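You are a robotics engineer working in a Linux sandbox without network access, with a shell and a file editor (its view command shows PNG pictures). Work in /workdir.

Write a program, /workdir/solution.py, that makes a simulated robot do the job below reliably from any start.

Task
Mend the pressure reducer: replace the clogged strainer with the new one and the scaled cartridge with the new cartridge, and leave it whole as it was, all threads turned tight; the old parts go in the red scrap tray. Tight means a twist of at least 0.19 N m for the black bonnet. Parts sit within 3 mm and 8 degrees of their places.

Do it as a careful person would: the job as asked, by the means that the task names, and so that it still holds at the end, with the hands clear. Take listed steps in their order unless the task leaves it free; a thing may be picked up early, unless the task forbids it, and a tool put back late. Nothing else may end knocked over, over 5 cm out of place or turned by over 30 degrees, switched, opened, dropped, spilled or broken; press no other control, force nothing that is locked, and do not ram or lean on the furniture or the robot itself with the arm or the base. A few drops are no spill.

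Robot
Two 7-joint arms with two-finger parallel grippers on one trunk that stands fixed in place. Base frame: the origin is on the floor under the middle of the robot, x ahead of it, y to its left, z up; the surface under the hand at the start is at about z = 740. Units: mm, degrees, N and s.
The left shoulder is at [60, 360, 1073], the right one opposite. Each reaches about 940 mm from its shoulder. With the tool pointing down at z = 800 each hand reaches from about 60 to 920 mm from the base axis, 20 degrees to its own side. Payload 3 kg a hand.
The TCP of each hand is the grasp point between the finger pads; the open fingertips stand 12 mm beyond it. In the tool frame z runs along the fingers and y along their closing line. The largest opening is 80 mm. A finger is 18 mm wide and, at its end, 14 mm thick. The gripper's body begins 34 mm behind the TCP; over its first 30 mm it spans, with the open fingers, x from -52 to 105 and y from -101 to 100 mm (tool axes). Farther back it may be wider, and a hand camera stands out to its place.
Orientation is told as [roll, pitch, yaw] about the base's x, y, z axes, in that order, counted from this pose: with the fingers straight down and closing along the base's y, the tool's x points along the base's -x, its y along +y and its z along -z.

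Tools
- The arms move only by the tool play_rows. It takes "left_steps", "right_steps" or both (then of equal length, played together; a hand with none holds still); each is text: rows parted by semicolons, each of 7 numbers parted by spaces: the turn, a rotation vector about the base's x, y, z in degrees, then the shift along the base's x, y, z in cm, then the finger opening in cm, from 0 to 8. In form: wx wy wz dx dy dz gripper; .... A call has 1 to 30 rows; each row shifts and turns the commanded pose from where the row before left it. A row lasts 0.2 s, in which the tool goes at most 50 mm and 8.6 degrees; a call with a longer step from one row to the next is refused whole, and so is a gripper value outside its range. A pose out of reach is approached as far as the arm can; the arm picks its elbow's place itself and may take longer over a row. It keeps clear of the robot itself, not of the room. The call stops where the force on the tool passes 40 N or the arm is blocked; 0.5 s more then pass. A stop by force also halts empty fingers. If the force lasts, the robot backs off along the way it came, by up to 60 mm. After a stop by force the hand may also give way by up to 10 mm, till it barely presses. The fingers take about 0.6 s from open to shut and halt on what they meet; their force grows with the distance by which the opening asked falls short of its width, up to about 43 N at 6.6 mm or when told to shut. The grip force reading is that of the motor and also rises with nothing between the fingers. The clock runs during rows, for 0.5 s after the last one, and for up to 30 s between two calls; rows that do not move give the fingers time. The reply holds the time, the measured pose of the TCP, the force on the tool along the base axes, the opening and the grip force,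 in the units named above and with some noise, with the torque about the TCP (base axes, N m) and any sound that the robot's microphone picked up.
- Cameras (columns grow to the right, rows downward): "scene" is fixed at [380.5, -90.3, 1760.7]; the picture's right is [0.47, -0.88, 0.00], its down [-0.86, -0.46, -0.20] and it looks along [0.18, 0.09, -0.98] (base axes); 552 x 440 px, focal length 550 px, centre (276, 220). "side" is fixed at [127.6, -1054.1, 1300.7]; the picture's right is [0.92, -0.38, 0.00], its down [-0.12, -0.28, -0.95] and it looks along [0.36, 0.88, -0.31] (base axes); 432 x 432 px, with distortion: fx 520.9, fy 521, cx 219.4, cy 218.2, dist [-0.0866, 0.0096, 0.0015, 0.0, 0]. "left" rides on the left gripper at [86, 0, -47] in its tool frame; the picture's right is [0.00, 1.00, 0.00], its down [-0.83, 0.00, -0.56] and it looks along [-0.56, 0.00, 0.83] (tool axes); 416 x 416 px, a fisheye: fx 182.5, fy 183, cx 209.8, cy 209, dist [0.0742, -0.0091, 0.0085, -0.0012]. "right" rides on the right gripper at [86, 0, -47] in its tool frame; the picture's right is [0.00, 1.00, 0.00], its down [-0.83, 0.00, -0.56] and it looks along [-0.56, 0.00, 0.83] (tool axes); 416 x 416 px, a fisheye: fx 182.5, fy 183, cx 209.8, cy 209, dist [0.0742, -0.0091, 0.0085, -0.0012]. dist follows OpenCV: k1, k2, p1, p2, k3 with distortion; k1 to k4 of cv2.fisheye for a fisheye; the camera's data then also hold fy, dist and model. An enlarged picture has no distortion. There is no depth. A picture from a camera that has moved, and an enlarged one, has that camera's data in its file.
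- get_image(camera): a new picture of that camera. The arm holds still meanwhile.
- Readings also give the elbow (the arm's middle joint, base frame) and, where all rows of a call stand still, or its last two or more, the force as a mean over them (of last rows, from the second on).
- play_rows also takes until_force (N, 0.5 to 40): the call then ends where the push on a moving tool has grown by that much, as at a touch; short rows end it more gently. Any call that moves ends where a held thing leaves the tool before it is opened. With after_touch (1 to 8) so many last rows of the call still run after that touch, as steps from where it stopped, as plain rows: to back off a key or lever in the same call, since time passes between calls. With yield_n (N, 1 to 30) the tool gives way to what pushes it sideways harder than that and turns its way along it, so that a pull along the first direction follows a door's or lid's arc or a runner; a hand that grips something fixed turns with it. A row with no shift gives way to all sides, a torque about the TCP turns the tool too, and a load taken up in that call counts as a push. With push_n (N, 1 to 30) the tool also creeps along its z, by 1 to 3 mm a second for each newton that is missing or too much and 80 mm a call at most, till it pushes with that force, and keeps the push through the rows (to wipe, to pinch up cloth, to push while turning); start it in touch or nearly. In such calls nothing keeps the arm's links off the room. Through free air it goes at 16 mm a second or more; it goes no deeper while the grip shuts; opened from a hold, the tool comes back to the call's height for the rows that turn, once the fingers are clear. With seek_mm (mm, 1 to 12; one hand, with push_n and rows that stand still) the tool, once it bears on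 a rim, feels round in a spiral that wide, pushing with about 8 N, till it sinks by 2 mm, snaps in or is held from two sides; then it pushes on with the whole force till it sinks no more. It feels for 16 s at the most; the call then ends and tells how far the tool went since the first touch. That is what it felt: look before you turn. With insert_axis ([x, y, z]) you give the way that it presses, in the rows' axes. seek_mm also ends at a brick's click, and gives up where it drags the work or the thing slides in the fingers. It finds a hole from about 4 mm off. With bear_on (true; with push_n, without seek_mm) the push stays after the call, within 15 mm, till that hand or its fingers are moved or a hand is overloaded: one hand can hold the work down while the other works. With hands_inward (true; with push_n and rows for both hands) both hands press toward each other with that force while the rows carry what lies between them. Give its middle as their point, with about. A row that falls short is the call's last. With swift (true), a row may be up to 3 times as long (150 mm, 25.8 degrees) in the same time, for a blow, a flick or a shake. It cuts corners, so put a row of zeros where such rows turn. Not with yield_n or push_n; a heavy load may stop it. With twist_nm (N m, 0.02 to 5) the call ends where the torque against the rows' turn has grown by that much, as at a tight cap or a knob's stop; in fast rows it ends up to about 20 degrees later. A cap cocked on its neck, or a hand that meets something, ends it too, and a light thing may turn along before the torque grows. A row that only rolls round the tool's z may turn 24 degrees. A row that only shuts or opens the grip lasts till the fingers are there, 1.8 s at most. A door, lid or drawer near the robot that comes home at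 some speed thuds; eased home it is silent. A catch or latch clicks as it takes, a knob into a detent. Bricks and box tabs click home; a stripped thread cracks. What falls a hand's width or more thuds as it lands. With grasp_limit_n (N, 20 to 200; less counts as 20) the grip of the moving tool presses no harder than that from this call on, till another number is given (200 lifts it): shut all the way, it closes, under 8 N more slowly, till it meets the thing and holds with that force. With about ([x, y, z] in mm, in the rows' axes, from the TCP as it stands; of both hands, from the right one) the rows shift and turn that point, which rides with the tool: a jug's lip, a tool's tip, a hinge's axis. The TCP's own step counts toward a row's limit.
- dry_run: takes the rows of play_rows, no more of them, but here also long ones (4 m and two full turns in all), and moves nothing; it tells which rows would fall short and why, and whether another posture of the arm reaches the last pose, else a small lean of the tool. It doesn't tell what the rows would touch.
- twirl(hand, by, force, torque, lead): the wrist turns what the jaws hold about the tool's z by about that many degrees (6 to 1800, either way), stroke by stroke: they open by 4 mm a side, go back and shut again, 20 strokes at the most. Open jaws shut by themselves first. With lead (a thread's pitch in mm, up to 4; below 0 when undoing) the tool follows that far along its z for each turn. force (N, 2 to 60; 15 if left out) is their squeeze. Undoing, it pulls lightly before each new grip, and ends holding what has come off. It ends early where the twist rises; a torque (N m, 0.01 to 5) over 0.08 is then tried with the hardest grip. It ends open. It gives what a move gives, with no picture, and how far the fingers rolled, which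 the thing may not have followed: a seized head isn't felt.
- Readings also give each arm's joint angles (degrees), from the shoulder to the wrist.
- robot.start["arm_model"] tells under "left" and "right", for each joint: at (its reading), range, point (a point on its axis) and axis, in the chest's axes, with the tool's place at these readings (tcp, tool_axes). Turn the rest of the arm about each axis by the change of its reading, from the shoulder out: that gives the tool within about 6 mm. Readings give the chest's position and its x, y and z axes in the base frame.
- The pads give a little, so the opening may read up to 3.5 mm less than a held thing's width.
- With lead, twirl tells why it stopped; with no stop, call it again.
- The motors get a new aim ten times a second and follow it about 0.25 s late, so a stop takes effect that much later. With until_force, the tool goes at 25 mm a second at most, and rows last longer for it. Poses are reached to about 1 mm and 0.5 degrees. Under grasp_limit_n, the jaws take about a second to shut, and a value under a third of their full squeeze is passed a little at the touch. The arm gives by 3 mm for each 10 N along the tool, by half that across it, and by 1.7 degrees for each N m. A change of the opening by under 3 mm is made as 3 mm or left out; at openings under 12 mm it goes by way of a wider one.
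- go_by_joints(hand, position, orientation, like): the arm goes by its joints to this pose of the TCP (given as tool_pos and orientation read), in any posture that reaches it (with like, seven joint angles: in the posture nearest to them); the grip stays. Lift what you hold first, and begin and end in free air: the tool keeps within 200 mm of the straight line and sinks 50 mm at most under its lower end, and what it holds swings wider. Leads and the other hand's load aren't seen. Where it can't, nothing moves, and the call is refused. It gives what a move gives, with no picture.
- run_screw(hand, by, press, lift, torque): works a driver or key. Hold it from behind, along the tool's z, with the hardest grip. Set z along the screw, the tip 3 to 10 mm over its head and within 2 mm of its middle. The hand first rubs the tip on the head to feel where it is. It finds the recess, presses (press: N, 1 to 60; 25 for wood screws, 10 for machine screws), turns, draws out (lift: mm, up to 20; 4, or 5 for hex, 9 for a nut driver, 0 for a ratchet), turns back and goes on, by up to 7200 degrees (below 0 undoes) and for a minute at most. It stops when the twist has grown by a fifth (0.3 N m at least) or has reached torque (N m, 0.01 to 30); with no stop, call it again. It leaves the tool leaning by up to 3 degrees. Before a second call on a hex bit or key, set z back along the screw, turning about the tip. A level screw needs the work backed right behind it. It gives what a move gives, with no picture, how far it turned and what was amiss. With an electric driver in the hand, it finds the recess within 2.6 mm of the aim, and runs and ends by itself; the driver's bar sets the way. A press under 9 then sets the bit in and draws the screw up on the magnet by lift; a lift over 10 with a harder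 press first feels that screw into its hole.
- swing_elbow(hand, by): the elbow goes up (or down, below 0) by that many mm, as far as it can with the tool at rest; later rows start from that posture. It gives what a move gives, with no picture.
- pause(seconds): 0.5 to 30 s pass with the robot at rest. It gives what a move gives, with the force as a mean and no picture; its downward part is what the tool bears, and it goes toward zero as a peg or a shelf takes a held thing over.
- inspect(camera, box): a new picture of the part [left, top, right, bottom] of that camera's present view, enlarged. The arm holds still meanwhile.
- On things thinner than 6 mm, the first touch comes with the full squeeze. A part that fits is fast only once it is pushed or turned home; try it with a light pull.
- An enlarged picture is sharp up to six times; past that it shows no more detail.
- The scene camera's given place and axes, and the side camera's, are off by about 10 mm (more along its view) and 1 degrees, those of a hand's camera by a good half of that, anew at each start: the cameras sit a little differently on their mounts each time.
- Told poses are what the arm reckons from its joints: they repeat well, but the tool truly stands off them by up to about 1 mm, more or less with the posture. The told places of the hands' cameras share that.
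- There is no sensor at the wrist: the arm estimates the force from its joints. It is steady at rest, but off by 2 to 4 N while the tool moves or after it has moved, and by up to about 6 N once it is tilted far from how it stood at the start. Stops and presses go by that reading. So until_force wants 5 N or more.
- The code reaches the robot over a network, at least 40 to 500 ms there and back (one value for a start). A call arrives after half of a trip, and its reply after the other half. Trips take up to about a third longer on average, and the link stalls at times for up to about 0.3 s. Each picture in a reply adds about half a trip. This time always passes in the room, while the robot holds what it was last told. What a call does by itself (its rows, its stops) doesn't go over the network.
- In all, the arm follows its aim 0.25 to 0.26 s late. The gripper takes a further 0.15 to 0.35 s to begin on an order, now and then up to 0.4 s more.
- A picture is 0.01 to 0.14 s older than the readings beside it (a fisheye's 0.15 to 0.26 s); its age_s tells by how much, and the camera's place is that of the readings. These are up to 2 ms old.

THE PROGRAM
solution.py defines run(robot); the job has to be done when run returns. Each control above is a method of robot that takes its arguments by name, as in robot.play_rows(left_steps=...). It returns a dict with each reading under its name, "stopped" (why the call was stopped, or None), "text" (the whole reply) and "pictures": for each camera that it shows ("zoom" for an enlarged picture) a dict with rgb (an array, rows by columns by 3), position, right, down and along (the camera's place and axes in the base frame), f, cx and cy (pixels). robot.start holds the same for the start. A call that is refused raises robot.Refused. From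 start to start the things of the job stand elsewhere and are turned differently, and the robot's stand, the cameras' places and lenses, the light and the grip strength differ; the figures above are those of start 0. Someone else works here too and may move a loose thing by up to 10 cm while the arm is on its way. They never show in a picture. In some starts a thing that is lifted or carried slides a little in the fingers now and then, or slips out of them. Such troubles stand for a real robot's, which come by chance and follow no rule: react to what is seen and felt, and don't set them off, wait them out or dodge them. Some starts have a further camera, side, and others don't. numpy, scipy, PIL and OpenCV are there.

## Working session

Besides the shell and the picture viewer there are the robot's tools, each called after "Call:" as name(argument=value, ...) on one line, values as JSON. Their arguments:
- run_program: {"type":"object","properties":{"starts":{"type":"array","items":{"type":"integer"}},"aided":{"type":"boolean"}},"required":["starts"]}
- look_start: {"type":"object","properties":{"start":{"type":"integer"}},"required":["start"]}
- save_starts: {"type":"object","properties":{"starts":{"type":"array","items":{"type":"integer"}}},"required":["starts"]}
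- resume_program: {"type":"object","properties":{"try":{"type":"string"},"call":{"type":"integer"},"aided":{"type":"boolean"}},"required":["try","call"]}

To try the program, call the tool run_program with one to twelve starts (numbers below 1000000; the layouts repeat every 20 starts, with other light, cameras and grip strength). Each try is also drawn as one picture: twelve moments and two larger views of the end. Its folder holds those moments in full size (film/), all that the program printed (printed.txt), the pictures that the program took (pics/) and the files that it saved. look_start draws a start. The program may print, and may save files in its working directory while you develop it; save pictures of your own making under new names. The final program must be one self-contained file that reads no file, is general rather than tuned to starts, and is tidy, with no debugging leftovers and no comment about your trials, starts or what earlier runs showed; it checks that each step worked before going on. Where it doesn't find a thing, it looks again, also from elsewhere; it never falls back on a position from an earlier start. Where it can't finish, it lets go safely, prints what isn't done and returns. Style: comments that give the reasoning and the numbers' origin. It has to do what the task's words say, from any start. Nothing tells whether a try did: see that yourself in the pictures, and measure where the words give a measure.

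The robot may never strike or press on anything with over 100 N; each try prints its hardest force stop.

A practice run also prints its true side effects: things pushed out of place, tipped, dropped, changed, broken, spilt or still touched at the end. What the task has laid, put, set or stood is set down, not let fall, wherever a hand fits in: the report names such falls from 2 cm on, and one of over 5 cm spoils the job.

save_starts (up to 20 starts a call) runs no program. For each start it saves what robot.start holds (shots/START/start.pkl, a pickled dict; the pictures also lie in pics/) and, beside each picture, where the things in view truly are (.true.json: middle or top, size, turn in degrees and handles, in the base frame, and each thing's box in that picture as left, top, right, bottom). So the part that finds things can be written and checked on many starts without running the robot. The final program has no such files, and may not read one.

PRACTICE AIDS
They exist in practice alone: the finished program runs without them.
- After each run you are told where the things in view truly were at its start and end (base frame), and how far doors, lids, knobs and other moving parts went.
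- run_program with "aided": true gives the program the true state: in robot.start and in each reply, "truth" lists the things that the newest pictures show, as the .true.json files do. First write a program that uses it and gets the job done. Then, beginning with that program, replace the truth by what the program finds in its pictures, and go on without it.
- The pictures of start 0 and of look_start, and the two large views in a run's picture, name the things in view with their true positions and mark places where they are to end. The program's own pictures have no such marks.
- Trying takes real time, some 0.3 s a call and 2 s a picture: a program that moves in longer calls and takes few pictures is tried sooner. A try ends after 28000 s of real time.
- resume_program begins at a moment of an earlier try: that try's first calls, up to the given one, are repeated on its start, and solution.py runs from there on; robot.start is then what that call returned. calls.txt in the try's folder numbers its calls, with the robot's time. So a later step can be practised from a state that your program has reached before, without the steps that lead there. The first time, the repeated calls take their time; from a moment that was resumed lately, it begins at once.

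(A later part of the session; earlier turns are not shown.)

```bash
cd /workdir; ls; ls dev dev/src; wc -l dev/src/*; cat dev/build.sh; cat dev/src/p1.py
```

```text
__pycache__
dev
mont.py
pics
runs
shots
solution.py
start0
dev:
a1.py
ba.py
ba2.py
build.sh
col.py
colours.pkl
data.py
e1.py
e10.py
e2.py
e3.py
e4.py
e5.py
e6.py
e7.py
e8.py
e9.py
hough.py
lib0.py
models.py
mounts.pkl
out.pkl
show.py
sol.py
src
t1.py
t2.py
t3.py
t4.py
t5.py
vis.py

dev/src:
dbg.py
p1.py
p2.py
   83 dev/src/dbg.py
  496 dev/src/p1.py
  628 dev/src/p2.py
 1207 total
#!/bin/sh
cd /workdir/dev/src
if [ "$1" = clean ]; then cat p1.py p2.py > /workdir/solution.py; else cat p1.py p2.py dbg.py $1 > /workdir/solution.py; fi
cat p1.py p2.py > /workdir/dev/sol.py
python -m py_compile /workdir/solution.py && python -m pyflakes /workdir/dev/sol.py 2>/dev/null
"""Mends the pressure reducer with the right arm and its hand camera.

The leaflet gives the order: bonnet, spring with its plate and slip ring come off and are stood on
the mat, the old cartridge and strainer go in the scrap tray, and the valve is built up again with
the new ones. Every part is a turned shape, so one routine finds them all: colour gives a rough
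place and the edges of the known outline give the exact one, on the bench and in the fingers.

Units are mm, degrees and N. Places are in the base frame; a "height" counts from the bench top.
"""
import functools
import itertools
import math
from collections import namedtuple

import cv2
import numpy as np
from scipy import ndimage, optimize
from scipy.spatial.transform import Rotation

UP = np.array([0.0, 0.0, 1.0])
DOWN = np.diag([-1.0, 1.0, -1.0])   # the tool's axes at orientation [0, 0, 0]
NOMINAL_BENCH = 740.0               # from the task; it only starts the search and is then measured


def unit(v):
    return v / np.maximum(np.linalg.norm(v, axis=-1, keepdims=True), 1e-9)


def turn(degrees):
    return Rotation.from_rotvec(degrees, degrees=True).as_matrix()


def attitude(angles):
    """The tool's axes for [roll, pitch, yaw]."""
    return Rotation.from_euler('xyz', angles, degrees=True).as_matrix() @ DOWN


def frame(axis):
    """Some right-handed axes whose third is the given one."""
    x = unit(np.cross([0, 1, 0] if abs(axis[1]) < 0.9 else [1, 0, 0], axis))
    return np.column_stack([x, np.cross(axis, x), axis])


def direction(tilt, heading):
    tilt, heading = math.radians(tilt), math.radians(heading)
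    return np.array([math.sin(tilt) * math.cos(heading), math.sin(tilt) * math.sin(heading), math.cos(tilt)])


def angle(a, b):
    return math.degrees(math.acos(np.clip(a @ b, -1, 1)))


def lattice(*axes):
    return np.stack(np.meshgrid(*axes, indexing='ij'), -1).reshape(-1, len(axes))


def within(points, centre, heading, half):
    """How far inside a level rectangle the points lie; below zero outside it."""
    ways = np.column_stack([direction(90, heading), direction(90, heading + 90)])
    return (half - abs((points - centre) @ ways)).min(-1)


def disc(radius):
    return cv2.getStructuringElement(cv2.MORPH_ELLIPSE, (2 * int(radius) + 1,) * 2)


def sample(image, uv):
    """The image between its pixels, zero outside. remap limits a map's sides, hence the folding."""
    flat = uv.reshape(-1, 2).astype(np.float32)
    folded = np.pad(flat, ((0, 1024 - len(flat) % 1024), (0, 0))).reshape(-1, 1024, 2)
    values = cv2.remap(image, folded, None, cv2.INTER_LINEAR)
    return values.reshape(-1, *image.shape[2:])[:len(flat)].reshape(*uv.shape[:-1], *image.shape[2:])


# ------------------------------------------------------------------------------------------ parts

# Ranges of log(red / green), log(blue / green) and log(brightest), each counted from the mat's own
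# colour, which takes out the lamp and the camera's cast. They span each paint from light to shade.
COLOURS = {
    'green': [((-0.5, 0.13), (-0.8, 0.16), (-1.1, 0.6))],
    'black': [((-9, 9), (-9, 9), (-9, -0.55)), ((0.14, 0.5), (-0.35, 0.5), (-9, 0.1))],   # and its grey sheen
    'brass': [((0.27, 0.66), (-9, -0.25), (-1.2, 9))],
    'yellow': [((0.3, 0.6), (-9, -0.4), (-0.8, 9))],
    'red': [((0.8, 9), (-1.1, 0.4), (-1.2, 9))],
    'brown': [((0.52, 0.95), (-1.3, -0.05), (-1.3, 0.65))],
    'white': [((0.13, 0.42), (-0.1, 0.32), (0.05, 9))],
    'blue': [((-9, 0.2), (0.38, 9), (-1.4, 9))],
    'dull': [((-0.3, 0.5), (-0.9, 0.3), (-1.0, 9))],   # mesh and scale, which look much like the mat
}


class Solid:
    """A turned shape. The outline runs from the foot up the outside as (radius, z, colour to the next)."""

    CELL = 0.2

    def __init__(self, outline):
        self.rz = np.array([corner[:2] for corner in outline], float)
        self.radius, self.height = self.rz.max(0)
        section = np.zeros((int(self.height / self.CELL) + 5, int(self.radius / self.CELL) + 4), np.uint8)
        cv2.fillPoly(section, [np.round(self.rz / self.CELL + [0, 1]).astype(np.int32)], 1)
        # Shrunk by a cell, so that a point on the skin does not hide itself.
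        self.section = cv2.erode(section, np.ones((3, 3), np.uint8), borderType=cv2.BORDER_REFLECT) > 0
        skin, paint = [], []
        for (*start, colour), (*end, _) in zip(outline, outline[1:]):
            for r, z in np.linspace(start, end, int(math.dist(start, end) / 0.6) + 2):
                skin.append(self.circle(r, z, 0.6))
                paint += [colour] * len(skin[-1])
        self.skin, self.paint = np.vstack(skin), np.array(paint)
        self.colours = sorted(set(paint) - {''})

    @staticmethod
    def circle(r, z, step):
        around = np.linspace(0, 2 * math.pi, int(2 * math.pi * r / step), endpoint=False)
        return np.column_stack([r * np.cos(around), r * np.sin(around), np.full(len(around), z)])

    def inside(self, points):
        rows, columns = self.section.shape
        r = np.minimum(np.hypot(points[..., 0], points[..., 1]) / self.CELL + 0.5, columns - 1)
        z = np.clip(points[..., 2] / self.CELL + 1.5, 0, rows - 1)
        return self.section[z.astype(int), r.astype(int)]

    def rest(self, axis):
        """How high its middle lies when it touches a level top with its axis so."""
        r, z = self.rz.T
        return np.max(r * math.hypot(*axis[:2]) - (z - self.height / 2) * axis[2])

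    def edges(self, eye, step):
        """Points and tangents of its rims, and of its flanks as seen from the eye (own axes)."""
        points = [self.circle(r, z, step) for r, z in self.rz]
        tangents = [unit(np.cross(UP, rim)) for rim in points]
        bearing, away = math.atan2(eye[1], eye[0]), math.hypot(eye[0], eye[1])
        for (r0, z0), (r1, z1) in zip(self.rz, self.rz[1:]):
            if z1 - z0 < 2:
                continue
            reach = r0 + (r1 - r0) / (z1 - z0) * (eye[2] - z0)
            if abs(reach) < away:
                for side in (bearing + math.acos(reach / away), bearing - math.acos(reach / away)):
                    ends = np.array([[r * math.cos(side), r * math.sin(side), z] for r, z in ((r0, z0), (r1, z1))])
                    points.append(np.linspace(*ends, int((z1 - z0) / step) + 2)[1:-1])
                    tangents.append(np.tile(unit(ends[1] - ends[0]), (len(points[-1]), 1)))
        return np.vstack(points), np.vstack(tangents)

    @functools.cache
    def template(self, polar):
        """Its look from far off at this angle to its axis, as (colour, places, weight of each).

        Places lie along and across the axis from its middle. Each colour counts for the part where
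        it belongs and against it just outside, so that a big patch of that colour scores little.
        """
        points = self.skin - [0, 0, self.height / 2]
        order = np.argsort(points @ direction(polar, 0))
        half = int(math.hypot(self.radius, self.height / 2)) + 8
        cells = np.round(np.column_stack([points @ direction(polar - 90, 0), points[:, 1]])).astype(int) + half
        picture = np.full((2 * half + 1,) * 2, '-', self.paint.dtype)
        picture[tuple(cells[order].T)] = self.paint[order]
        gap, nearest = ndimage.distance_transform_edt(picture == '-', return_indices=True)
        inner = {c: np.argwhere(picture == c) for c in self.colours if np.sum(picture == c) > 25}
        total = sum(math.sqrt(len(cells)) for cells in inner.values())
        marks = []
        for colour, cells in inner.items():
            outer = np.argwhere((gap > 1.5) & (gap < 5) & (picture[tuple(nearest)] == colour))
            share = math.sqrt(len(cells)) / total
            for places, weight in ((cells, share), (outer, -0.7 * share)):
                if len(places) > 10 and (weight > 0 or colour != 'dull'):
                    places = np.random.default_rng(0).permutation(places)[:40] - half
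                    marks.append((colour, places.astype(np.float32), weight / len(places)))
        return marks


class Body:
    """A solid at a place: the middle of its foot and the way from there to its top."""

    def __init__(self, solid, foot, axis=UP):
        self.solid, self.foot, self.axis = solid, np.array(foot, float), np.array(axis, float)
        self.rot = frame(self.axis)
        self.centre = self.foot + self.axis * solid.height / 2
        self.tilt = angle(self.axis, UP)

    @classmethod
    def about(cls, solid, centre, axis):
        return cls(solid, centre - axis * solid.height / 2, axis)

    def inside(self, points):
        return self.solid.inside((points - self.foot) @ self.rot)

    def skin(self, every):
        return self.foot + self.solid.skin[::every] @ self.rot.T

    def nudged(self, change):
        """Shifted by the first three numbers and tipped about its middle by the last two."""
        return Body.about(self.solid, self.centre + change[:3], turn(self.rot[:, :2] @ change[3:]) @ self.axis)

    def carried(self, rot, shift):
        return Body(self.solid, rot @ self.foot + shift, rot @ self.axis)


# The outlines were measured in enlarged pictures from the hand camera, to about 0.2 mm.
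def strainer(mesh, flange):
    return Solid([(0, 0, mesh), (14.2, 1.1, mesh), (14.2, 30, flange), (19, 30.3, flange), (19, 38.6, flange),
                  (13.3, 39, flange), (12.1, 37.8, ''), (12.1, 30, ''), (0, 30, '')])


def cartridge(barrel, metal):
    return Solid([(0, 0, barrel), (11.6, 1.5, barrel), (11.6, 34, 'black'), (19, 34.5, 'black'), (19, 39.5, 'black'),
                  (13.9, 40, metal), (14, 42, metal), (13, 43, metal), (7.6, 43, metal), (7.6, 57.5, metal),
                  (6.1, 59, metal), (0, 59, '')])


BONNET = Solid([(0, 0, 'black'), (24.4, 0.2, 'black'), (24.7, 32.8, 'black'), (21.8, 36, 'black'), (18.1, 36, 'black'),
                (18.1, 85, 'black'), (16.1, 87, 'black'), (6.8, 87, 'brass'), (6.7, 92, 'brass'), (4, 92.4, 'brass'),
                (3.9, 101.6, 'brass'), (0, 102, '')])
RING = Solid([(14.5, 0.7, 'yellow'), (19, 0.4, 'yellow'), (19, 7.6, 'yellow'), (15.3, 8, 'yellow'),
              (14.5, 7.2, 'yellow'), (14.5, 0.7, '')])
SPRING = Solid([(0, 0, 'red'), (12, 2.5, 'red'), (12, 38, 'red'), (8.6, 38.2, ''), (8.6, 3, ''), (0, 3, '')])
PLATE = Solid([(0, 0, 'brass'), (6, 0, 'brass'), (7.4, 1.4, 'brass'), (7.4, 7, 'brass'), (12.4, 7.3, 'brass'),
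               (12.5, 10, 'brass'), (11.5, 11, 'brass'), (7, 11, 'brass'), (7, 21, 'brass'), (6, 22, 'brass'), (0, 22, '')])
VALVE = Solid([(0, 0, 'brass'), (22.8, 0, 'brass'), (23, 38, 'brass'), (21, 40, 'brass'), (19.5, 40, 'brass'),
               (19.5, 51, 'brass'), (18.5, 52, 'brass'), (16.2, 52, 'brass'), (15, 50.7, ''), (15, 36, ''), (0, 36, '')])
PIPES = Solid([(0, 0, ''), (11, 0, ''), (11, 39, ''), (18, 39, ''), (18, 55, ''), (14.5, 55, ''), (14.5, 139, ''),
               (18, 139, ''), (18, 155, ''), (11, 155, ''), (11, 194, ''), (0, 194, '')])
VALVE_FOOT, PIPES_HEIGHT = 22, 42
BASE_HALF, BASE_HEIGHT = np.array([92, 37]), 5            # the blue plate under the valve
TRAY_HALF, TRAY_HEIGHT, TRAY_FLOOR = np.array([57.5, 45]), 28, 4
THREAD_PITCH, THREAD_LENGTH = 2, 7

# key: the colour that it is sought by. seat: the height of its foot in the whole valve, and onto: what
# guides it there. hold: how far up from its foot the fingers end, just over what is wider; width: there.
Part = namedtuple('Part', 'solid key seat onto hold width')
PARTS = {
    'bonnet': Part(BONNET, 'black', 66, 'valve', 61, 36.2),
    'spring plate': Part(PLATE, 'brass', 125, 'spring', 12.8, 14),
    'spring': Part(SPRING, 'red', 92, 'new cartridge', 27, 24),
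    'slip ring': Part(RING, 'yellow', 89, 'new cartridge', 1.6, 38),
    'old cartridge': Part(cartridge('dull', 'dull'), 'black', 49, 'old strainer', 44.8, 15.2),
    'old strainer': Part(strainer('brown', 'brown'), 'brown', 44, 'valve', 32, 38),
    'new strainer': Part(strainer('dull', 'white'), 'white', 44, 'valve', 32, 38),
    'new cartridge': Part(cartridge('blue', 'brass'), 'black', 49, 'new strainer', 44.8, 15.2),
}


# ----------------------------------------------------------------------------------------- vision

class Hand:
    """Where the fingers and the gripper's body hide things from the camera."""

    def __init__(self, pos, rot, gap):
        self.pos, self.rot, self.gap = pos, rot, gap

    def inside(self, points):
        x, y, z = np.moveaxis((points - self.pos) @ self.rot, -1, 0)
        out = abs(y) - self.gap / 2
        finger = (abs(x) < 10) & (z < 13) & (out > 0.3 * np.maximum(-z - 14, 0) - 0.5)
        return finger & (out < 15 + np.clip(-z - 3, 0, 14)) | (abs(x) < 24) & (z < -32)


class View:
    """A picture with its camera, corrected by the mount's shift and turn (camera axes)."""

    def __init__(self, picture, mount, hand, mat):
        self.picture, self.hand, self.mat = picture, hand, mat
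        self.told = np.column_stack([picture['right'], picture['down'], picture['along']])
        self.eye = picture['position'] + self.told @ mount[:3]
        self.rot = self.told @ turn(mount[3:])
        self.rgb = picture['rgb'].astype(np.float32)
        self.maps = {}

    def project(self, points):
        lens = self.picture
        x, y, z = np.moveaxis((points - self.eye) @ self.rot, -1, 0)
        if lens.get('model') == 'fisheye':
            r = np.maximum(np.hypot(x, y), 1e-9)
            off_axis = np.minimum(np.arctan2(r, z), math.pi / 2)
            scale = off_axis * np.polyval([*lens['dist'][::-1], 1], off_axis ** 2) / r
        else:
            scale = 1 / np.maximum(z, 1)
        return np.stack([lens['f'] * x * scale + lens['cx'] - 0.5,
                         lens.get('fy', lens['f']) * y * scale + lens['cy'] - 0.5], -1)

    def sees(self, points, others):
        """Which points are in the picture, with neither the hand nor one of the others in front."""
        uv = self.project(points)
        size = np.array(self.rgb.shape[1::-1])
        seen = np.all((uv > 3) & (uv < size - 4), axis=-1)
        if self.picture.get('model') == 'fisheye':
            seen &= np.linalg.norm(uv - size / 2, axis=-1) < size[0] / 2 - 4
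        steps = np.concatenate([np.arange(0.5, 8, 0.5), np.arange(8, 90, 2), np.arange(90, 330, 6)])
        toward = self.eye - points
        reach = np.minimum(steps, np.linalg.norm(toward, axis=1, keepdims=True))
        rays = points[:, None] + unit(toward)[:, None] * reach[..., None]
        for other in [*others, self.hand]:
            seen[seen] = ~other.inside(rays[seen]).any(1)
        return seen

    def colour(self, name):
        """How well each pixel fits this colour, from 0 to 1. The 6 keeps dark grain from counting."""
        if 'tones' not in self.maps:
            tone = np.log((cv2.GaussianBlur(self.rgb, (0, 0), 0.6) + 6) / (self.mat + 6)).astype(np.float32)
            self.maps['tones'] = tone[..., 0] - tone[..., 1], tone[..., 2] - tone[..., 1], tone.max(2)
        if name not in self.maps:
            fits = [[np.clip(0.5 + np.minimum(tone - low, high - tone) / ramp, 0, 1)
                     for tone, (low, high), ramp in zip(self.maps['tones'], ranges, (0.1, 0.15, 0.5))]
                    for ranges in COLOURS[name]]
            self.maps[name] = np.min(fits, 1).max(0)
        return self.maps[name]

    def edge_map(self, blur):
        """Each pixel's edge as a vector at twice its angle. Its length levels off at 1, and the
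        slopes are those of log colour, so that a faint rim in the shade counts like a bright one."""
        if blur not in self.maps:
            tone = cv2.GaussianBlur(np.log(self.rgb + 25), (0, 0), blur)
            dx, dy = (cv2.Sobel(tone, cv2.CV_32F, *way, scale=blur / 8) for way in ((1, 0), (0, 1)))
            size = np.sqrt((dx * dx + dy * dy).sum(2))
            doubled = np.dstack([(dx * dx - dy * dy).sum(2), (2 * dx * dy).sum(2)])
            self.maps[blur] = doubled / (size * (size + 0.04) + 1e-9)[..., None]
        return self.maps[blur]

    def outline(self, body, others, step):
        """The body's visible edge points, as pixels, normals, and the pixels' answer to a nudge."""
        points, tangents = body.solid.edges((self.eye - body.foot) @ body.rot, step)
        points = body.foot + points @ body.rot.T
        seen = self.sees(points, [body, *others])
        points, uv = points[seen], self.project(points[seen])
        along = unit(self.project(points + 0.1 * tangents[seen] @ body.rot.T) - uv)
        moves = [*np.eye(3), *(np.radians(np.cross(way, points - body.centre)) for way in body.rot.T[:2])]
        answer = np.stack([(self.project(points + 0.1 * move) - uv) / 0.1 for move in moves], -1)
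        return uv, np.column_stack([along[:, 1], -along[:, 0]]), answer

    def nearest_edges(self, uv, normals, reach):
        """How far along its normal each pixel is from a like edge, and how clear that edge is."""
        if 'soft' not in self.maps:
            self.maps['soft'] = cv2.GaussianBlur(np.sqrt(self.rgb), (0, 0), 0.8)
        steps = np.arange(-reach - 1, reach + 1.01, 0.5)
        line = uv[:, None] + steps[:, None] * normals[:, None]
        tones = sample(self.maps['soft'], line)
        slope = np.linalg.norm(tones[:, 2:] - tones[:, :-2], axis=2)
        before, here, after = slope[:, :-2], slope[:, 1:-1], slope[:, 2:]
        likeness = (sample(self.edge_map(1), line[:, 2:-2]) * doubled(normals)[:, None]).sum(2)
        merit = np.maximum(likeness, 0) * ((here >= before) & (here > after))
        best = np.arange(len(uv)), np.argmax(merit * np.exp(-(steps[2:-2] / reach) ** 2), 1)
        vertex = 0.25 * (before - after)[best] / np.minimum((before - 2 * here + after)[best], -1e-6)
        return steps[2:-2][best[1]] + np.clip(vertex, -0.25, 0.25), merit[best]

    def likeness(self, body, others):
        """The share of the body's visible skin that has its colour, in the worst of its colours.
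        None if too little of it shows to tell."""
        every = len(body.solid.skin) // 700 + 1
        points, paint = body.skin(every), body.solid.paint[::every]
        seen = self.sees(points, [body, *others])
        shares = [sample(self.colour(c), self.project(points[seen & (paint == c)])).mean()
                  for c in body.solid.colours if np.sum(seen & (paint == c)) >= 12]
        return min(shares) if shares else None


def doubled(normals):
    x, y = normals.T
    return np.column_stack([x * x - y * y, 2 * x * y]).astype(np.float32)


def refine(view, body, others, guess, span, tilt, reaches):
    """Draws the outline onto the nearest edges (Gauss-Newton), with a weak pull towards the guess.
    Gives the body and the share of its outline that then lies on an edge."""
    stiffness = np.diag([0, 0, 0, tilt ** -2, tilt ** -2])
    stiffness[:3, :3] = np.linalg.inv(span @ span.T)
    for reach in reaches:
        uv, normals, answer = view.outline(body, others, 1.5)
        if len(uv) < 30:
            return body, 0
        off, merit = view.nearest_edges(uv, normals, reach)
        slopes = (normals[:, :, None] * answer).sum(1)
        pull = np.concatenate([guess.centre - body.centre, np.degrees(np.cross(body.axis, guess.axis) @ body.rot[:, :2])])
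        change = np.zeros(5)
        for _ in range(5):
            # Neighbouring points err alike, so each counts for a third; far ones hardly count.
            weight = merit / 3 / (1 + (3 * (off - slopes @ change) / reach) ** 2) ** 2
            change = np.linalg.solve(slopes.T @ (slopes * weight[:, None]) + stiffness,
                                     slopes.T @ (weight * off) + stiffness @ pull)
        body = body.nudged(change)
    return body, np.mean(merit * np.exp(-0.5 * (off - slopes @ change) ** 2))


def fit(view, guess, others, span, tilt=0.01):
    """The body near the guess that suits the picture best, and how well (0 to 1).

    span holds the half axes of the room to search, tilt is how far it may lean from the guess.
    """
    uv, normals, answer = view.outline(guess, others, 2.5)
    if len(uv) < 20:
        return guess, 0
    answer = answer[:, :, :3] @ span
    slopes = (normals[:, :, None] * answer).sum(1)
    # The search is spaced by what shows: finely across the view, coarsely along it.
    power, ways = np.linalg.eigh(slopes.T @ slopes / len(uv))
    pixels = np.sqrt(np.maximum(power, 1e-9))
    spacing = 1.3
    while np.prod(2 * (pixels // spacing) + 1) > 9000:
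        spacing *= 1.15
    offsets = lattice(*(np.arange(-n, n + 1) * spacing for n in pixels // spacing))
    offsets = offsets[np.linalg.norm(offsets / pixels, axis=1) <= 1]
    shifts = offsets / pixels @ ways.T
    places = uv + (shifts @ answer.reshape(-1, 3).T).reshape(len(shifts), -1, 2)
    scores = (sample(view.edge_map(1 if spacing < 2 else 2), places) * doubled(normals)).sum(2).mean(1)
    reaches = (3, 2, 1.5, 1.5) if tilt < 1 else (5, 4, 3, 2, 1.5, 1.5)
    found = []
    for _ in range(3):
        best = np.argmax(scores)
        start = guess.nudged(np.concatenate([span @ shifts[best], [0, 0]]))
        found.append(refine(view, start, others, guess, span, tilt, reaches))
        scores[np.linalg.norm(offsets - offsets[best], axis=1) < 1.9 * spacing] = -1
    body, score = max(found, key=lambda result: result[1])
    # Edges alone can be had from clutter; the colours must be right too, in two thirds at least.
    return body, score * min(1, 1.5 * (view.likeness(body, others) or 0))


def colour_scores(view, solid, centres, axis):
    """How much the picture looks like the solid with this axis, at each of the centres."""
    toward = unit(view.eye - centres)
    cosine = np.clip(toward @ axis, -1, 1)
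    along = unit(axis - cosine[:, None] * toward + [1e-6, 0, 0])
    uv = view.project(centres)
    ways = np.stack([view.project(centres + way) - uv for way in (along, np.cross(toward, along))], 1)
    polars = 10 * np.round(np.degrees(np.arccos(cosine)) / 10).astype(int)
    scores = np.zeros(len(centres))
    for polar in np.unique(polars):
        these = polars == polar
        for colour, places, weight in solid.template(polar):
            scores[these] += weight * sample(view.colour(colour), uv[these, None] + places @ ways[these]).sum(1)
    return scores


def suggestions(view, solid, key, ground, axes, count):
    """The likeliest places by colour alone, of the solid resting on the points of ground."""
    size = view.picture['f'] * solid.radius / np.linalg.norm(view.eye - ground, axis=1).min()
    nearby = cv2.blur(view.colour(key), (int(2 * size) + 1,) * 2)
    rows = []
    for axis in axes:
        centres = ground + UP * solid.rest(axis)
        centres = centres[sample(nearby, view.project(centres)) > 0.04]
        rows.append(np.column_stack([colour_scores(view, solid, centres, axis), centres, np.tile(axis, (len(centres), 1))]))
    rows = np.vstack(rows)
    bodies = []
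    while len(bodies) < count and np.any(rows[:, 0] > 0.25):
        best = rows[np.argmax(rows[:, 0])]
        bodies.append(Body.about(solid, best[1:4], best[4:]))
        rows = rows[np.linalg.norm(rows[:, 1:3] - best[1:3], axis=1) > solid.radius]
    return bodies


def mat_colour(picture):
    """The middle colour of all that is plainly green (hue 80 to 170 degrees), or None if that is little."""
    green = cv2.inRange(cv2.cvtColor(picture['rgb'], cv2.COLOR_RGB2HSV), (40, 40, 30), (85, 255, 255)) > 0
    return np.median(picture['rgb'][green], 0) if green.mean() > 0.03 else None


def calibrate(sightings):
    """The camera's mount and a point's place, from sightings of that point in many postures."""
    def misfit(unknowns):
        mount, place = unknowns[:6], unknowns[6:]
        # The task puts the mount some 6 mm and 0.6 degrees off, and more along the view.
        errors = [mount / [3, 3, 10, 0.5, 0.5, 0.5]]
        for view, seen in sightings:
            eye = view.picture['position'] + view.told @ mount[:3]
            error = (place - eye) @ view.told @ turn(mount[3:]) - (seen - view.eye) @ view.rot
            errors.append(error / (0.4 + (np.linalg.norm(seen - eye) / 300) ** 2 * np.array([0.3, 0.3, 1.5])))
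        return np.concatenate(errors)

    unknowns = optimize.least_squares(misfit, [0] * 6 + list(sightings[-1][1]), loss='soft_l1', f_scale=2).x
    return unknowns[:6], unknowns[6:]


Tray = namedtuple('Tray', 'centre heading')


def fit_tray(view, ground, others):
    """The tray over the reddest part of the ground, or None if that isn't shaped like it."""
    rim = ground + UP * TRAY_HEIGHT
    red = sample(view.colour('red'), view.project(rim))
    middle = rim.reshape(-1, 3)[np.argmax(cv2.blur(red, (21, 21)))]
    near = np.linalg.norm(rim - middle, axis=-1) < 100
    near[near] = view.sees(rim[near], others)
    rim, red = rim[near], red[near]
    below = (rim - view.eye) / (view.eye[2] - middle[2])

    def covered(place):
        # Sight lines are followed from the rim down to the foot, which is 5 mm smaller all round.
        depth = [within(rim + below * TRAY_HEIGHT * share, [*place[:2], 0], place[2], TRAY_HALF - 5 * share)
                 for share in (0, 0.5, 1)]
        return np.clip(0.5 + np.max(depth, 0) / 6, 0, 1)

    if len(red) < 800:
        return None
    place = min((optimize.least_squares(lambda place: covered(place) - red, [*middle[:2], heading])
                 for heading in (10, 55, 100, 145)), key=lambda result: result.cost).x
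    if abs(covered(place) - red).sum() < 0.35 * covered(place).sum():
        return Tray(np.array([*place[:2], middle[2] - TRAY_HEIGHT]), place[2])
    return None
```

```bash
cd /workdir; sed -n 1,420p dev/src/p2.py
```

```text
# ------------------------------------------------------------------------------------------- room

def block(low, high, step):
    return lattice(*(np.linspace(a, b, math.ceil((b - a) / step) + 1) for a, b in zip(low, high)))


# The gripper's body, its plug, the camera's stalk, the wrist and the last links, in tool axes. The
# task gives the first 30 mm; the rest was measured in the side camera. All reach 4 mm too far forward.
LINKS = block((-110, -110, -290), (110, 110, -166), 20)
GRIPPER = np.vstack([block((-22, -101, -110), (22, 101, -30), 12), block((-52, -18, -85), (-22, 18, -36), 12),
                     block((22, -18, -100), (115, 18, -36), 12), block((-50, -50, -170), (50, 85, -101), 20),
                     LINKS[np.hypot(LINKS[:, 0], LINKS[:, 1]) < 115]])


def hand_shape(opening):
    """Points of the hand. The fingertips' last 2 mm are left out: they go that near on purpose."""
    finger = np.vstack([block((-9, 0, -2), (9, 14, 10), 7), block((-9, 6, -30), (9, 26, -12), 9)]) + [0, opening / 2, 0]
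    return np.vstack([GRIPPER, finger, finger * [1, -1, 1]])


class Room:
    """A map of how high things stand, as it is and with everything grown sideways by 1 to 5 cells."""

    CELL = 4

    def __init__(self, corner, heights):
        self.corner = corner
        self.grown = np.dstack([cv2.dilate(heights, disc(cells)) for cells in range(6)]) + corner[2]

    @classmethod
    def cells(cls, points, corner, shape):
        return tuple(np.clip((points[..., k] - corner[k]) / cls.CELL + 0.5, 0, shape[k] - 1).astype(int) for k in (0, 1))

    def rise(self, points):
        """How far the points have to rise to clear each of the maps."""
        return (self.grown[self.cells(points, self.corner, self.grown.shape)] - points[..., 2:]).max(-2)

    def clearance(self, points):
        """How far they could stray sideways, up to 20 mm. Below zero they touch, the deeper the lower."""
        rise = self.rise(points)
        return np.where(rise[..., 0] > 0, -rise[..., 0], self.CELL * np.sum(rise[..., 1:] <= 0, -1))


class Bench:
    """The bench round the valve, and where on it the bare mat has been seen."""

    def __init__(self, centre):
        self.centre, self.level = centre, centre[2]
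        reach = np.arange(-400, 401, Room.CELL)
        self.ground = (centre + lattice(reach, reach, [0])).reshape(len(reach), len(reach), 3)
        self.bare = np.zeros(self.ground.shape[:2], bool)
        self.pipe_heading, self.tray = 90, None

    def add(self, view):
        self.bare |= sample(view.colour('green'), view.project(self.ground)) > 0.5

    def vacate(self, body):
        """A part that has been found explains the patch where it and its shadow hide the mat."""
        self.bare |= np.linalg.norm((self.ground - body.centre)[..., :2], axis=-1) < body.solid.radius + 10

    def mat(self):
        """Where the mat is bare, where it is at all, and how far behind the leaflet's foot each cell lies."""
        labels, _ = ndimage.label(ndimage.binary_opening(ndimage.binary_closing(self.bare), disc(1)))
        bare = labels == np.argmax(np.bincount(labels[labels > 0]))
        whole = np.zeros(bare.shape, np.uint8)
        cv2.fillConvexPoly(whole, cv2.convexHull(cv2.findNonZero(bare.astype(np.uint8))), 1)
        # Only the leaflet hides the mat's far side over more than 140 mm.
        columns = np.flatnonzero(bare.any(0))
        far = np.where(bare, self.ground[..., 0], -np.inf).max(0)[columns]
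        far = ndimage.grey_closing(ndimage.grey_opening(far, 7), 35)
        return bare, whole > 0, self.ground[..., 0] - np.interp(np.arange(bare.shape[1]), columns, far)

    def room(self, bodies):
        bare, whole, behind = self.mat()
        # The other job's fittings are up to 40 mm high. The leaflet is 265, and leans back by 0.45 mm a mm.
        heights = np.maximum(40.0 * (whole & ~bare), np.clip(behind / 0.45, 0, 280))
        heights[within(self.ground, self.centre, self.pipe_heading, BASE_HALF) > -8] = BASE_HEIGHT
        if self.tray:
            inside = within(self.ground, *self.tray, TRAY_HALF)
            heights[inside > -12] = 0
            heights[inside > -1] = TRAY_HEIGHT
            heights[inside > 8] = TRAY_FLOOR
        corner = self.ground[0, 0]
        for body in bodies:
            skin = body.skin(5)
            np.maximum.at(heights, Room.cells(skin, corner, heights.shape), skin[:, 2] - self.level)
        return Room(corner, heights.astype(np.float32))


# -------------------------------------------------------------------------------------------- arm

class Trouble(Exception):
    """A step went wrong in a way that a new look and another go can mend."""


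class GiveUp(Exception):
    """The job can't be finished."""


class Arm:
    """Moves one hand in straight lines to a place and a [roll, pitch, yaw]."""

    def __init__(self, robot, side):
        self.robot, self.side, self.opening = robot, side, 80
        self.read(robot.start)
        self.stay()

    def read(self, reply):
        self.pos, self.angles, self.gap, self.torque = (
            np.array(reply[f'{self.side}_{name}'], float) for name in ('tool_pos', 'orientation', 'finger_gap', 'torque'))
        self.angles[2] = (self.angles[2] + 115) % 360 - 115   # the wrist's range lies about a yaw of 65
        self.rot = attitude(self.angles)

    def stay(self):
        self.aim, self.aim_angles, self.aim_rot = self.pos, self.angles, self.rot

    def rows(self, pos, angles, step, swing):
        """Rows from the commanded pose on, and the axes after them. The robot reads two decimals, so
        each row makes up for the rounding before it. A still row at the end lets the arm settle."""
        count = math.ceil(max(np.linalg.norm(pos - self.aim) / step, np.linalg.norm(angles - self.aim_angles) / swing, 1))
        rows, at, rot = [], self.aim, self.aim_rot
        for pose in np.linspace([*self.aim, *self.aim_angles], [*pos, *angles], count + 1)[1:]:
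            spin = Rotation.from_matrix(attitude(pose[3:]) @ rot.T).as_rotvec(degrees=True).round(2)
            shift = ((pose[:3] - at) / 10).round(2)
            at, rot = at + 10 * shift, turn(spin) @ rot
            rows.append([*spin, *shift])
        return rows + [[0] * 6], at, rot

    def steps(self, rows):
        text = '; '.join(' '.join(f'{value:.2f}' for value in (*row, self.opening / 10)) for row in rows)
        return {f'{self.side}_steps': text}

    def play(self, rows, **options):
        """Gives whether the rows ended at a touch or twist that was asked for."""
        for first in range(0, len(rows), 30):
            reply = self.robot.play_rows(**self.steps(rows[first:first + 30]), **options)
            self.read(reply)
            if reply['stopped'] or 'push_n' in options:
                self.stay()
                if 'push_n' in options or 'was asked' in reply['stopped'] or 'amount asked' in reply['stopped']:
                    return True
                raise Trouble(reply['stopped'].split(';')[0])
        return False

    def go(self, pos=None, angles=None, step=20, swing=8, **options):
        pos = self.aim if pos is None else np.array(pos, float)
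        angles = self.aim_angles if angles is None else np.array(angles, float)
        rows, at, rot = self.rows(pos, angles, step, swing)
        if self.play(rows, **options):
            return True
        self.aim, self.aim_angles, self.aim_rot = at, angles, rot
        if np.linalg.norm(self.pos - pos) > 8:
            raise Trouble('the arm fell short')
        return False

    def reaches(self, pos, angles):
        rows, _, _ = self.rows(pos, np.array(angles, float), 100, 30)
        return 'every row is in reach' in self.robot.dry_run(**self.steps(rows))['text']

    def grip(self, opening, **options):
        self.opening = opening
        self.play([[0] * 6], **options)


# -------------------------------------------------------------------------------------------- job

SURE = 0.35                       # a true fit scores over 0.45, and one on something else under 0.2
YAWS = np.arange(-55, 186, 15)    # the wrist turns that far at any place on the mat
SPARE = 7                         # the open fingers pass a part by this much on each side
OLD = ('old cartridge', 'old strainer')
# From the valve: over it, where the camera has the whole mat in view, and then round about.
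VANTAGES = [(86, 0, 300), (10, 0, 300), (60, -150, 300), (60, 150, 300), (110, -260, 320), (-30, -130, 280)]


class Job:
    def __init__(self, robot):
        self.robot, self.arm = robot, Arm(robot, 'right')
        self.mount, self.mat, self.last_wide, self.bench = np.zeros(6), None, None, None
        self.things = {}                    # all bodies whose place is known, but for the held one
        self.held, self.in_hand = None, None   # its name, and its body in tool axes

    # Looking

    def view(self, picture):
        return View(picture, self.mount, Hand(self.arm.pos, self.arm.rot, self.arm.gap), self.mat)

    def wide(self):
        picture = self.robot.get_image(camera='right')['pictures']['right']
        if self.bench is None:
            self.mat = mat_colour(picture)
        self.last_wide = self.view(picture)
        if self.bench:
            self.bench.add(self.last_wide)
        return self.last_wide

    def zoom(self, body):
        """An enlarged view, 110 mm wide or more: finer detail than that isn't in the outlines."""
        old = self.last_wide   # the camera rides on the hand, so an older view can aim it
        centre = old.hand.pos + (body.centre - self.arm.pos) @ self.arm.rot @ old.hand.rot.T
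        size, half = old.rgb.shape[0], max(55, body.solid.height / 2 + 20)
        side = int(np.clip(2 * old.picture['f'] * math.atan(half / math.dist(centre, old.eye)), size / 6, size * 0.6))
        left, top = (int(at) for at in np.clip(old.project(centre) - side / 2, 0, size - side))
        return self.view(self.robot.inspect(camera='right', box=[left, top, left + side, top + side])['pictures']['zoom'])

    def carried(self):
        return self.in_hand.carried(self.arm.rot, self.arm.pos)

    def others(self, name):
        bodies = [body for other, body in self.things.items() if other != name]
        return bodies + [self.carried()] if self.held not in (None, name) else bodies

    def measure(self, name, span=(8, 8, 4), tilt=3):
        """Corrects the place of a thing from a close look. False if it doesn't show there."""
        guess = self.things[name]
        body, score = fit(self.zoom(guess), guess, self.others(name), np.diag(span), tilt)
        if score > SURE:
            self.things[name] = body
        return score > SURE

    def measure_held(self):
        """Corrects how the part sits in the fingers. It can slide along the pads, but not across them."""
        guess, arm = self.carried(), self.arm
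        view = self.zoom(guess)
        for span, tilt in (((7, 2, 8), 3), ((12, 2, 14), 10)):
            body, score = fit(view, guess, self.others(self.held), arm.rot @ np.diag(span), tilt)
            if score > SURE:
                self.in_hand = body.carried(arm.rot.T, -arm.pos @ arm.rot)
                break
        return self.carried()

    def in_valve(self, body):
        return np.linalg.norm((body.foot - self.bench.centre)[:2]) < 12 and body.foot[2] > self.bench.level + 30

    def in_tray(self, body):
        return within(body.centre, *self.bench.tray, TRAY_HALF) > 8 and body.centre[2] < self.bench.level + 45

    def seated(self, name, raised=0):
        return Body(PARTS[name].solid, self.bench.centre + UP * (PARTS[name].seat + raised))

    def candidates(self, name, view):
        """Places where the part may be, the likeliest first: back on the valve, or anywhere on the bench."""
        part, bench = PARTS[name], self.bench
        if part.onto in self.things and self.in_valve(self.things[part.onto]) or part.onto == 'valve':
            yield self.seated(name, 4)
        ground = bench.ground[bench.mat()[2] < 0]
        for body in self.others(name):
            ground = ground[~body.inside(ground * [1, 1, 0] + UP * body.centre[2])]
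        yield from suggestions(view, part.solid, part.key, ground, [UP], 3)

    def find(self, name):
        """Looks for a part from where the hand is, and then from one vantage after another."""
        self.things.pop(name, None)
        for vantage in [None, *VANTAGES]:
            if vantage:
                self.travel(self.bench.centre + vantage, [0, 0, 0])
            view = self.wide()
            for guess in self.candidates(name, view):
                if (view.likeness(guess, self.others(name)) or 0) > 0.1:
                    self.things[name] = guess
                    if self.measure(name, (8, 8, 8)):
                        self.bench.vacate(self.things[name])
                        return
                    del self.things[name]
        raise GiveUp(f'the {name} is nowhere to be seen')

    def find_tray(self):
        for vantage in [None, *VANTAGES]:
            if vantage:
                self.travel(self.bench.centre + vantage, [0, 0, 0])
            self.bench.tray = fit_tray(self.wide(), self.bench.ground, self.others(None))
            if self.bench.tray:
                return
        raise GiveUp('the scrap tray is nowhere to be seen')

    def glance(self):
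        """Before the hand goes down: someone may have moved a loose part. Gives whether one was."""
        view, moved = self.wide(), False
        for name in PARTS:
            body = self.things.get(name)
            if body and not self.in_valve(body) and np.linalg.norm((body.centre - self.arm.pos)[:2]) < 160:
                likeness = view.likeness(body, self.others(name))
                if likeness is not None and likeness < 0.2 and not self.measure(name):
                    self.find(name)
                    moved = True
        return moved

    def find_bonnet(self):
        """From 340 mm up, above all that stands on the bench, over the middle and then to the sides."""
        ground = lattice(np.arange(300, 850, 4), np.arange(-500, 500, 4), [NOMINAL_BENCH + PARTS['bonnet'].seat])
        for x, y in ((620, -30), (560, 130), (560, -200), (700, 60)):
            self.arm.go([x, y, NOMINAL_BENCH + 340], [0, 0, 0], step=35)
            wide = self.wide()
            for guess in suggestions(wide, BONNET, 'black', ground, [UP], 3) if self.mat is not None else []:
                view = self.zoom(guess)
                body, score = fit(view, guess, [], frame(unit(guess.centre - view.eye)) @ np.diag([14, 14, 40]), 1)
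                if score > SURE:
                    return view, body
        raise GiveUp('the pressure reducer is nowhere to be seen')

    def survey(self):
        """Finds the valve, and how the camera truly sits, by seeing the bonnet from many sides."""
        Arm(self.robot, 'left').go([400, 480, NOMINAL_BENCH + 410], [0, 0, 0], step=35)   # out of the way
        view, bonnet = self.find_bonnet()
        sightings = [(view, bonnet.centre)]
        # Turns tell the camera's place across the tool, leans along it. The last number is the distance.
        for *angles, away in ((0, 0, 0, 190), (0, 0, -50, 130), (30, 0, 0, 130), (-30, 0, 0, 130), (0, 0, 0, 85),
                              (0, 0, 60, 110), (0, 0, 120, 110), (0, 0, 180, 110)):
            self.arm.go(bonnet.centre - away * attitude(angles)[:, 2], angles)
            view = self.zoom(bonnet)
            seen, score = fit(view, bonnet, [], np.diag([12, 12, 12]), 1)
            if score > SURE:
                sightings.append((view, seen.centre))
                self.mount, centre = calibrate(sightings)
                bonnet = Body.about(BONNET, centre, UP)
        if len(sightings) < 7:
            raise GiveUp('the camera could not be calibrated')
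        self.bench = bench = Bench(bonnet.foot - UP * PARTS['bonnet'].seat)
        self.things = {'bonnet': bonnet, 'valve': Body(VALVE, bench.centre + UP * VALVE_FOOT)}
        self.wide()
        self.arm.go(bench.centre + (0, 0, 300), [0, 0, 0])
        self.wide()
        self.arm.go(bench.centre + VANTAGES[0])
        view = self.wide()
        blue = bench.ground[sample(view.colour('blue'), view.project(bench.ground + UP * BASE_HEIGHT)) > 0.5]
        bench.pipe_heading = max(range(180), key=lambda heading: np.sum(within(blue, bench.centre, heading, BASE_HALF) > 0))
        self.things['pipes'] = Body.about(PIPES, bench.centre + UP * PIPES_HEIGHT, direction(90, bench.pipe_heading))
        # Nothing is taken apart unless all that the job needs is at hand.
        self.find_tray()
        self.find('new strainer')
        self.find('new cartridge')
        for name in ('spring plate', 'spring', 'slip ring', 'old cartridge', 'old strainer'):
            self.things[name] = self.seated(name)

    # Planning

    def shape(self, opening):
        """The hand with what it holds, in tool axes."""
        hand = hand_shape(opening)
        return np.vstack([hand, self.in_hand.skin(61)]) if self.held else hand

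    def room_for(self, body):
        """The room without the body itself, and without the valve's stack if it is part of that."""
        stacked = self.in_valve(body)
        return self.bench.room([other for other in self.things.values()
                                if other is not body and not (stacked and self.in_valve(other))])

    def ranked(self, poses, room, opening):
        """(clearance, place, angles) for each pose, the best first. Room counts most, then a short turn."""
        hand, now = hand_shape(opening), self.arm.aim_angles[2]
        rated = [(float(room.clearance(pos + hand @ attitude(angles).T)), pos, angles) for pos, angles in poses]
        return sorted(rated, key=lambda pose: 0.02 * abs(pose[2][2] - now) + 0.01 * abs(pose[2][2]) - pose[0])

    def grasps(self, name, body):
        """Poses in which the fingers straddle the part and end at its hold."""
        return [(body.foot + body.axis * (PARTS[name].hold + 12), np.array([0, 0, yaw])) for yaw in YAWS]

    def placings(self, foot):
        """Poses that stand the held part upright on that point. A lean under 2 degrees is mere noise."""
        x, _, z = self.in_hand.axis
        lean = math.degrees(math.atan2(x, -z))
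        lean = lean if abs(lean) > 2 else 0
        return [(foot - attitude([0, lean, yaw]) @ self.in_hand.foot, np.array([0, lean, yaw])) for yaw in YAWS]

    def parking_spot(self):
        """A bare place on the mat where the hand has room, and which leaves it room at the other parts."""
        name, bench = self.held, self.bench
        part = PARTS[name]
        room = bench.room([*self.things.values(), *(Body(PARTS[OLD[0]].solid, end) for end in self.tray_ends())])
        bare, whole, _ = bench.mat()
        inland, free = (ndimage.distance_transform_edt(area)[::4, ::4] * Room.CELL for area in (whole, bare))
        spots = bench.ground[::4, ::4]
        # Near the valve the way is short; far from the mat's edge nothing that slips rolls off the bench.
        merit = 0.1 * np.minimum(inland, 110) - 0.04 * np.linalg.norm(spots - bench.centre, axis=-1)
        usable = (free > part.solid.radius + 8) & (inland > 45)
        rated = []
        for spot, worth in sorted(zip(spots[usable], merit[usable]), key=lambda pair: -pair[1])[:250]:
            own = room.clearance(Body(part.solid, spot + UP).skin(61))
            if own > 8:
                rated.append((min(own, self.ranked(self.placings(spot), room, part.width + 2 * SPARE)[0][0]) + worth, spot))
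        if not rated:
            raise GiveUp(f'there is no room for the {name} on the mat')
        rated.sort(key=lambda pair: -pair[0])
        before = self.elbow_room([])
        costs = []
        for _, spot in rated[:80]:
            costs.append(np.sum(before - self.elbow_room([Body(part.solid, spot)])))
            if costs[-1] == 0:
                break
        return rated[np.argmin(costs)][1]

    def elbow_room(self, extra):
        """The clearance, up to 12 mm, at each loose part and in the tray, with extra bodies standing about."""
        wanted = [(name, body) for name, body in self.things.items() if name in PARTS and not self.in_valve(body)]
        scrap = [(name, Body(PARTS[name].solid, end)) for name, end in zip(OLD, self.tray_ends())]
        bodies = [*self.things.values(), *extra, *(body for _, body in scrap)]
        return np.array([min(12, self.ranked(self.grasps(name, body), self.bench.room(set(bodies) - {body}),
                                             PARTS[name].width + 2 * SPARE)[0][0]) for name, body in wanted + scrap])

    def tray_ends(self):
        """Two places 48 mm apart: the 38 mm parts then clear each other and the walls by 8 mm or more."""
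        centre, heading = self.bench.tray
        ends = [centre + UP * TRAY_FLOOR + way * direction(90, heading) for way in (24, -24)]
        return sorted(ends, key=lambda end: -math.dist(end, self.bench.centre))

    # Moving

    def travel(self, pos, angles):
        """Up, across and down, clearing all by 8 mm but no higher: what slips then falls the least."""
        arm, shape = self.arm, self.shape(max(self.arm.opening, self.arm.gap))
        start, end = np.array([*arm.aim[:2], 0, *arm.aim_angles]), np.array([*pos[:2], 0, *angles])
        room = self.bench.room(self.things.values())
        path = np.linspace(start, end, int(np.linalg.norm(end - start) / 4) + 2)
        height = max(room.rise(pose[:3] + shape @ attitude(pose[3:]).T)[3] + 8 for pose in path)
        height = max(height, arm.aim[2], pos[2])
        step = 12 if self.held else 30
        for corner, turned in (([*arm.aim[:2], height], arm.aim_angles), ([*pos[:2], height], angles), (pos, angles)):
            if np.linalg.norm(corner - arm.aim) + np.linalg.norm(turned - arm.aim_angles) > 0.5:
                arm.go(corner, turned, step)
```

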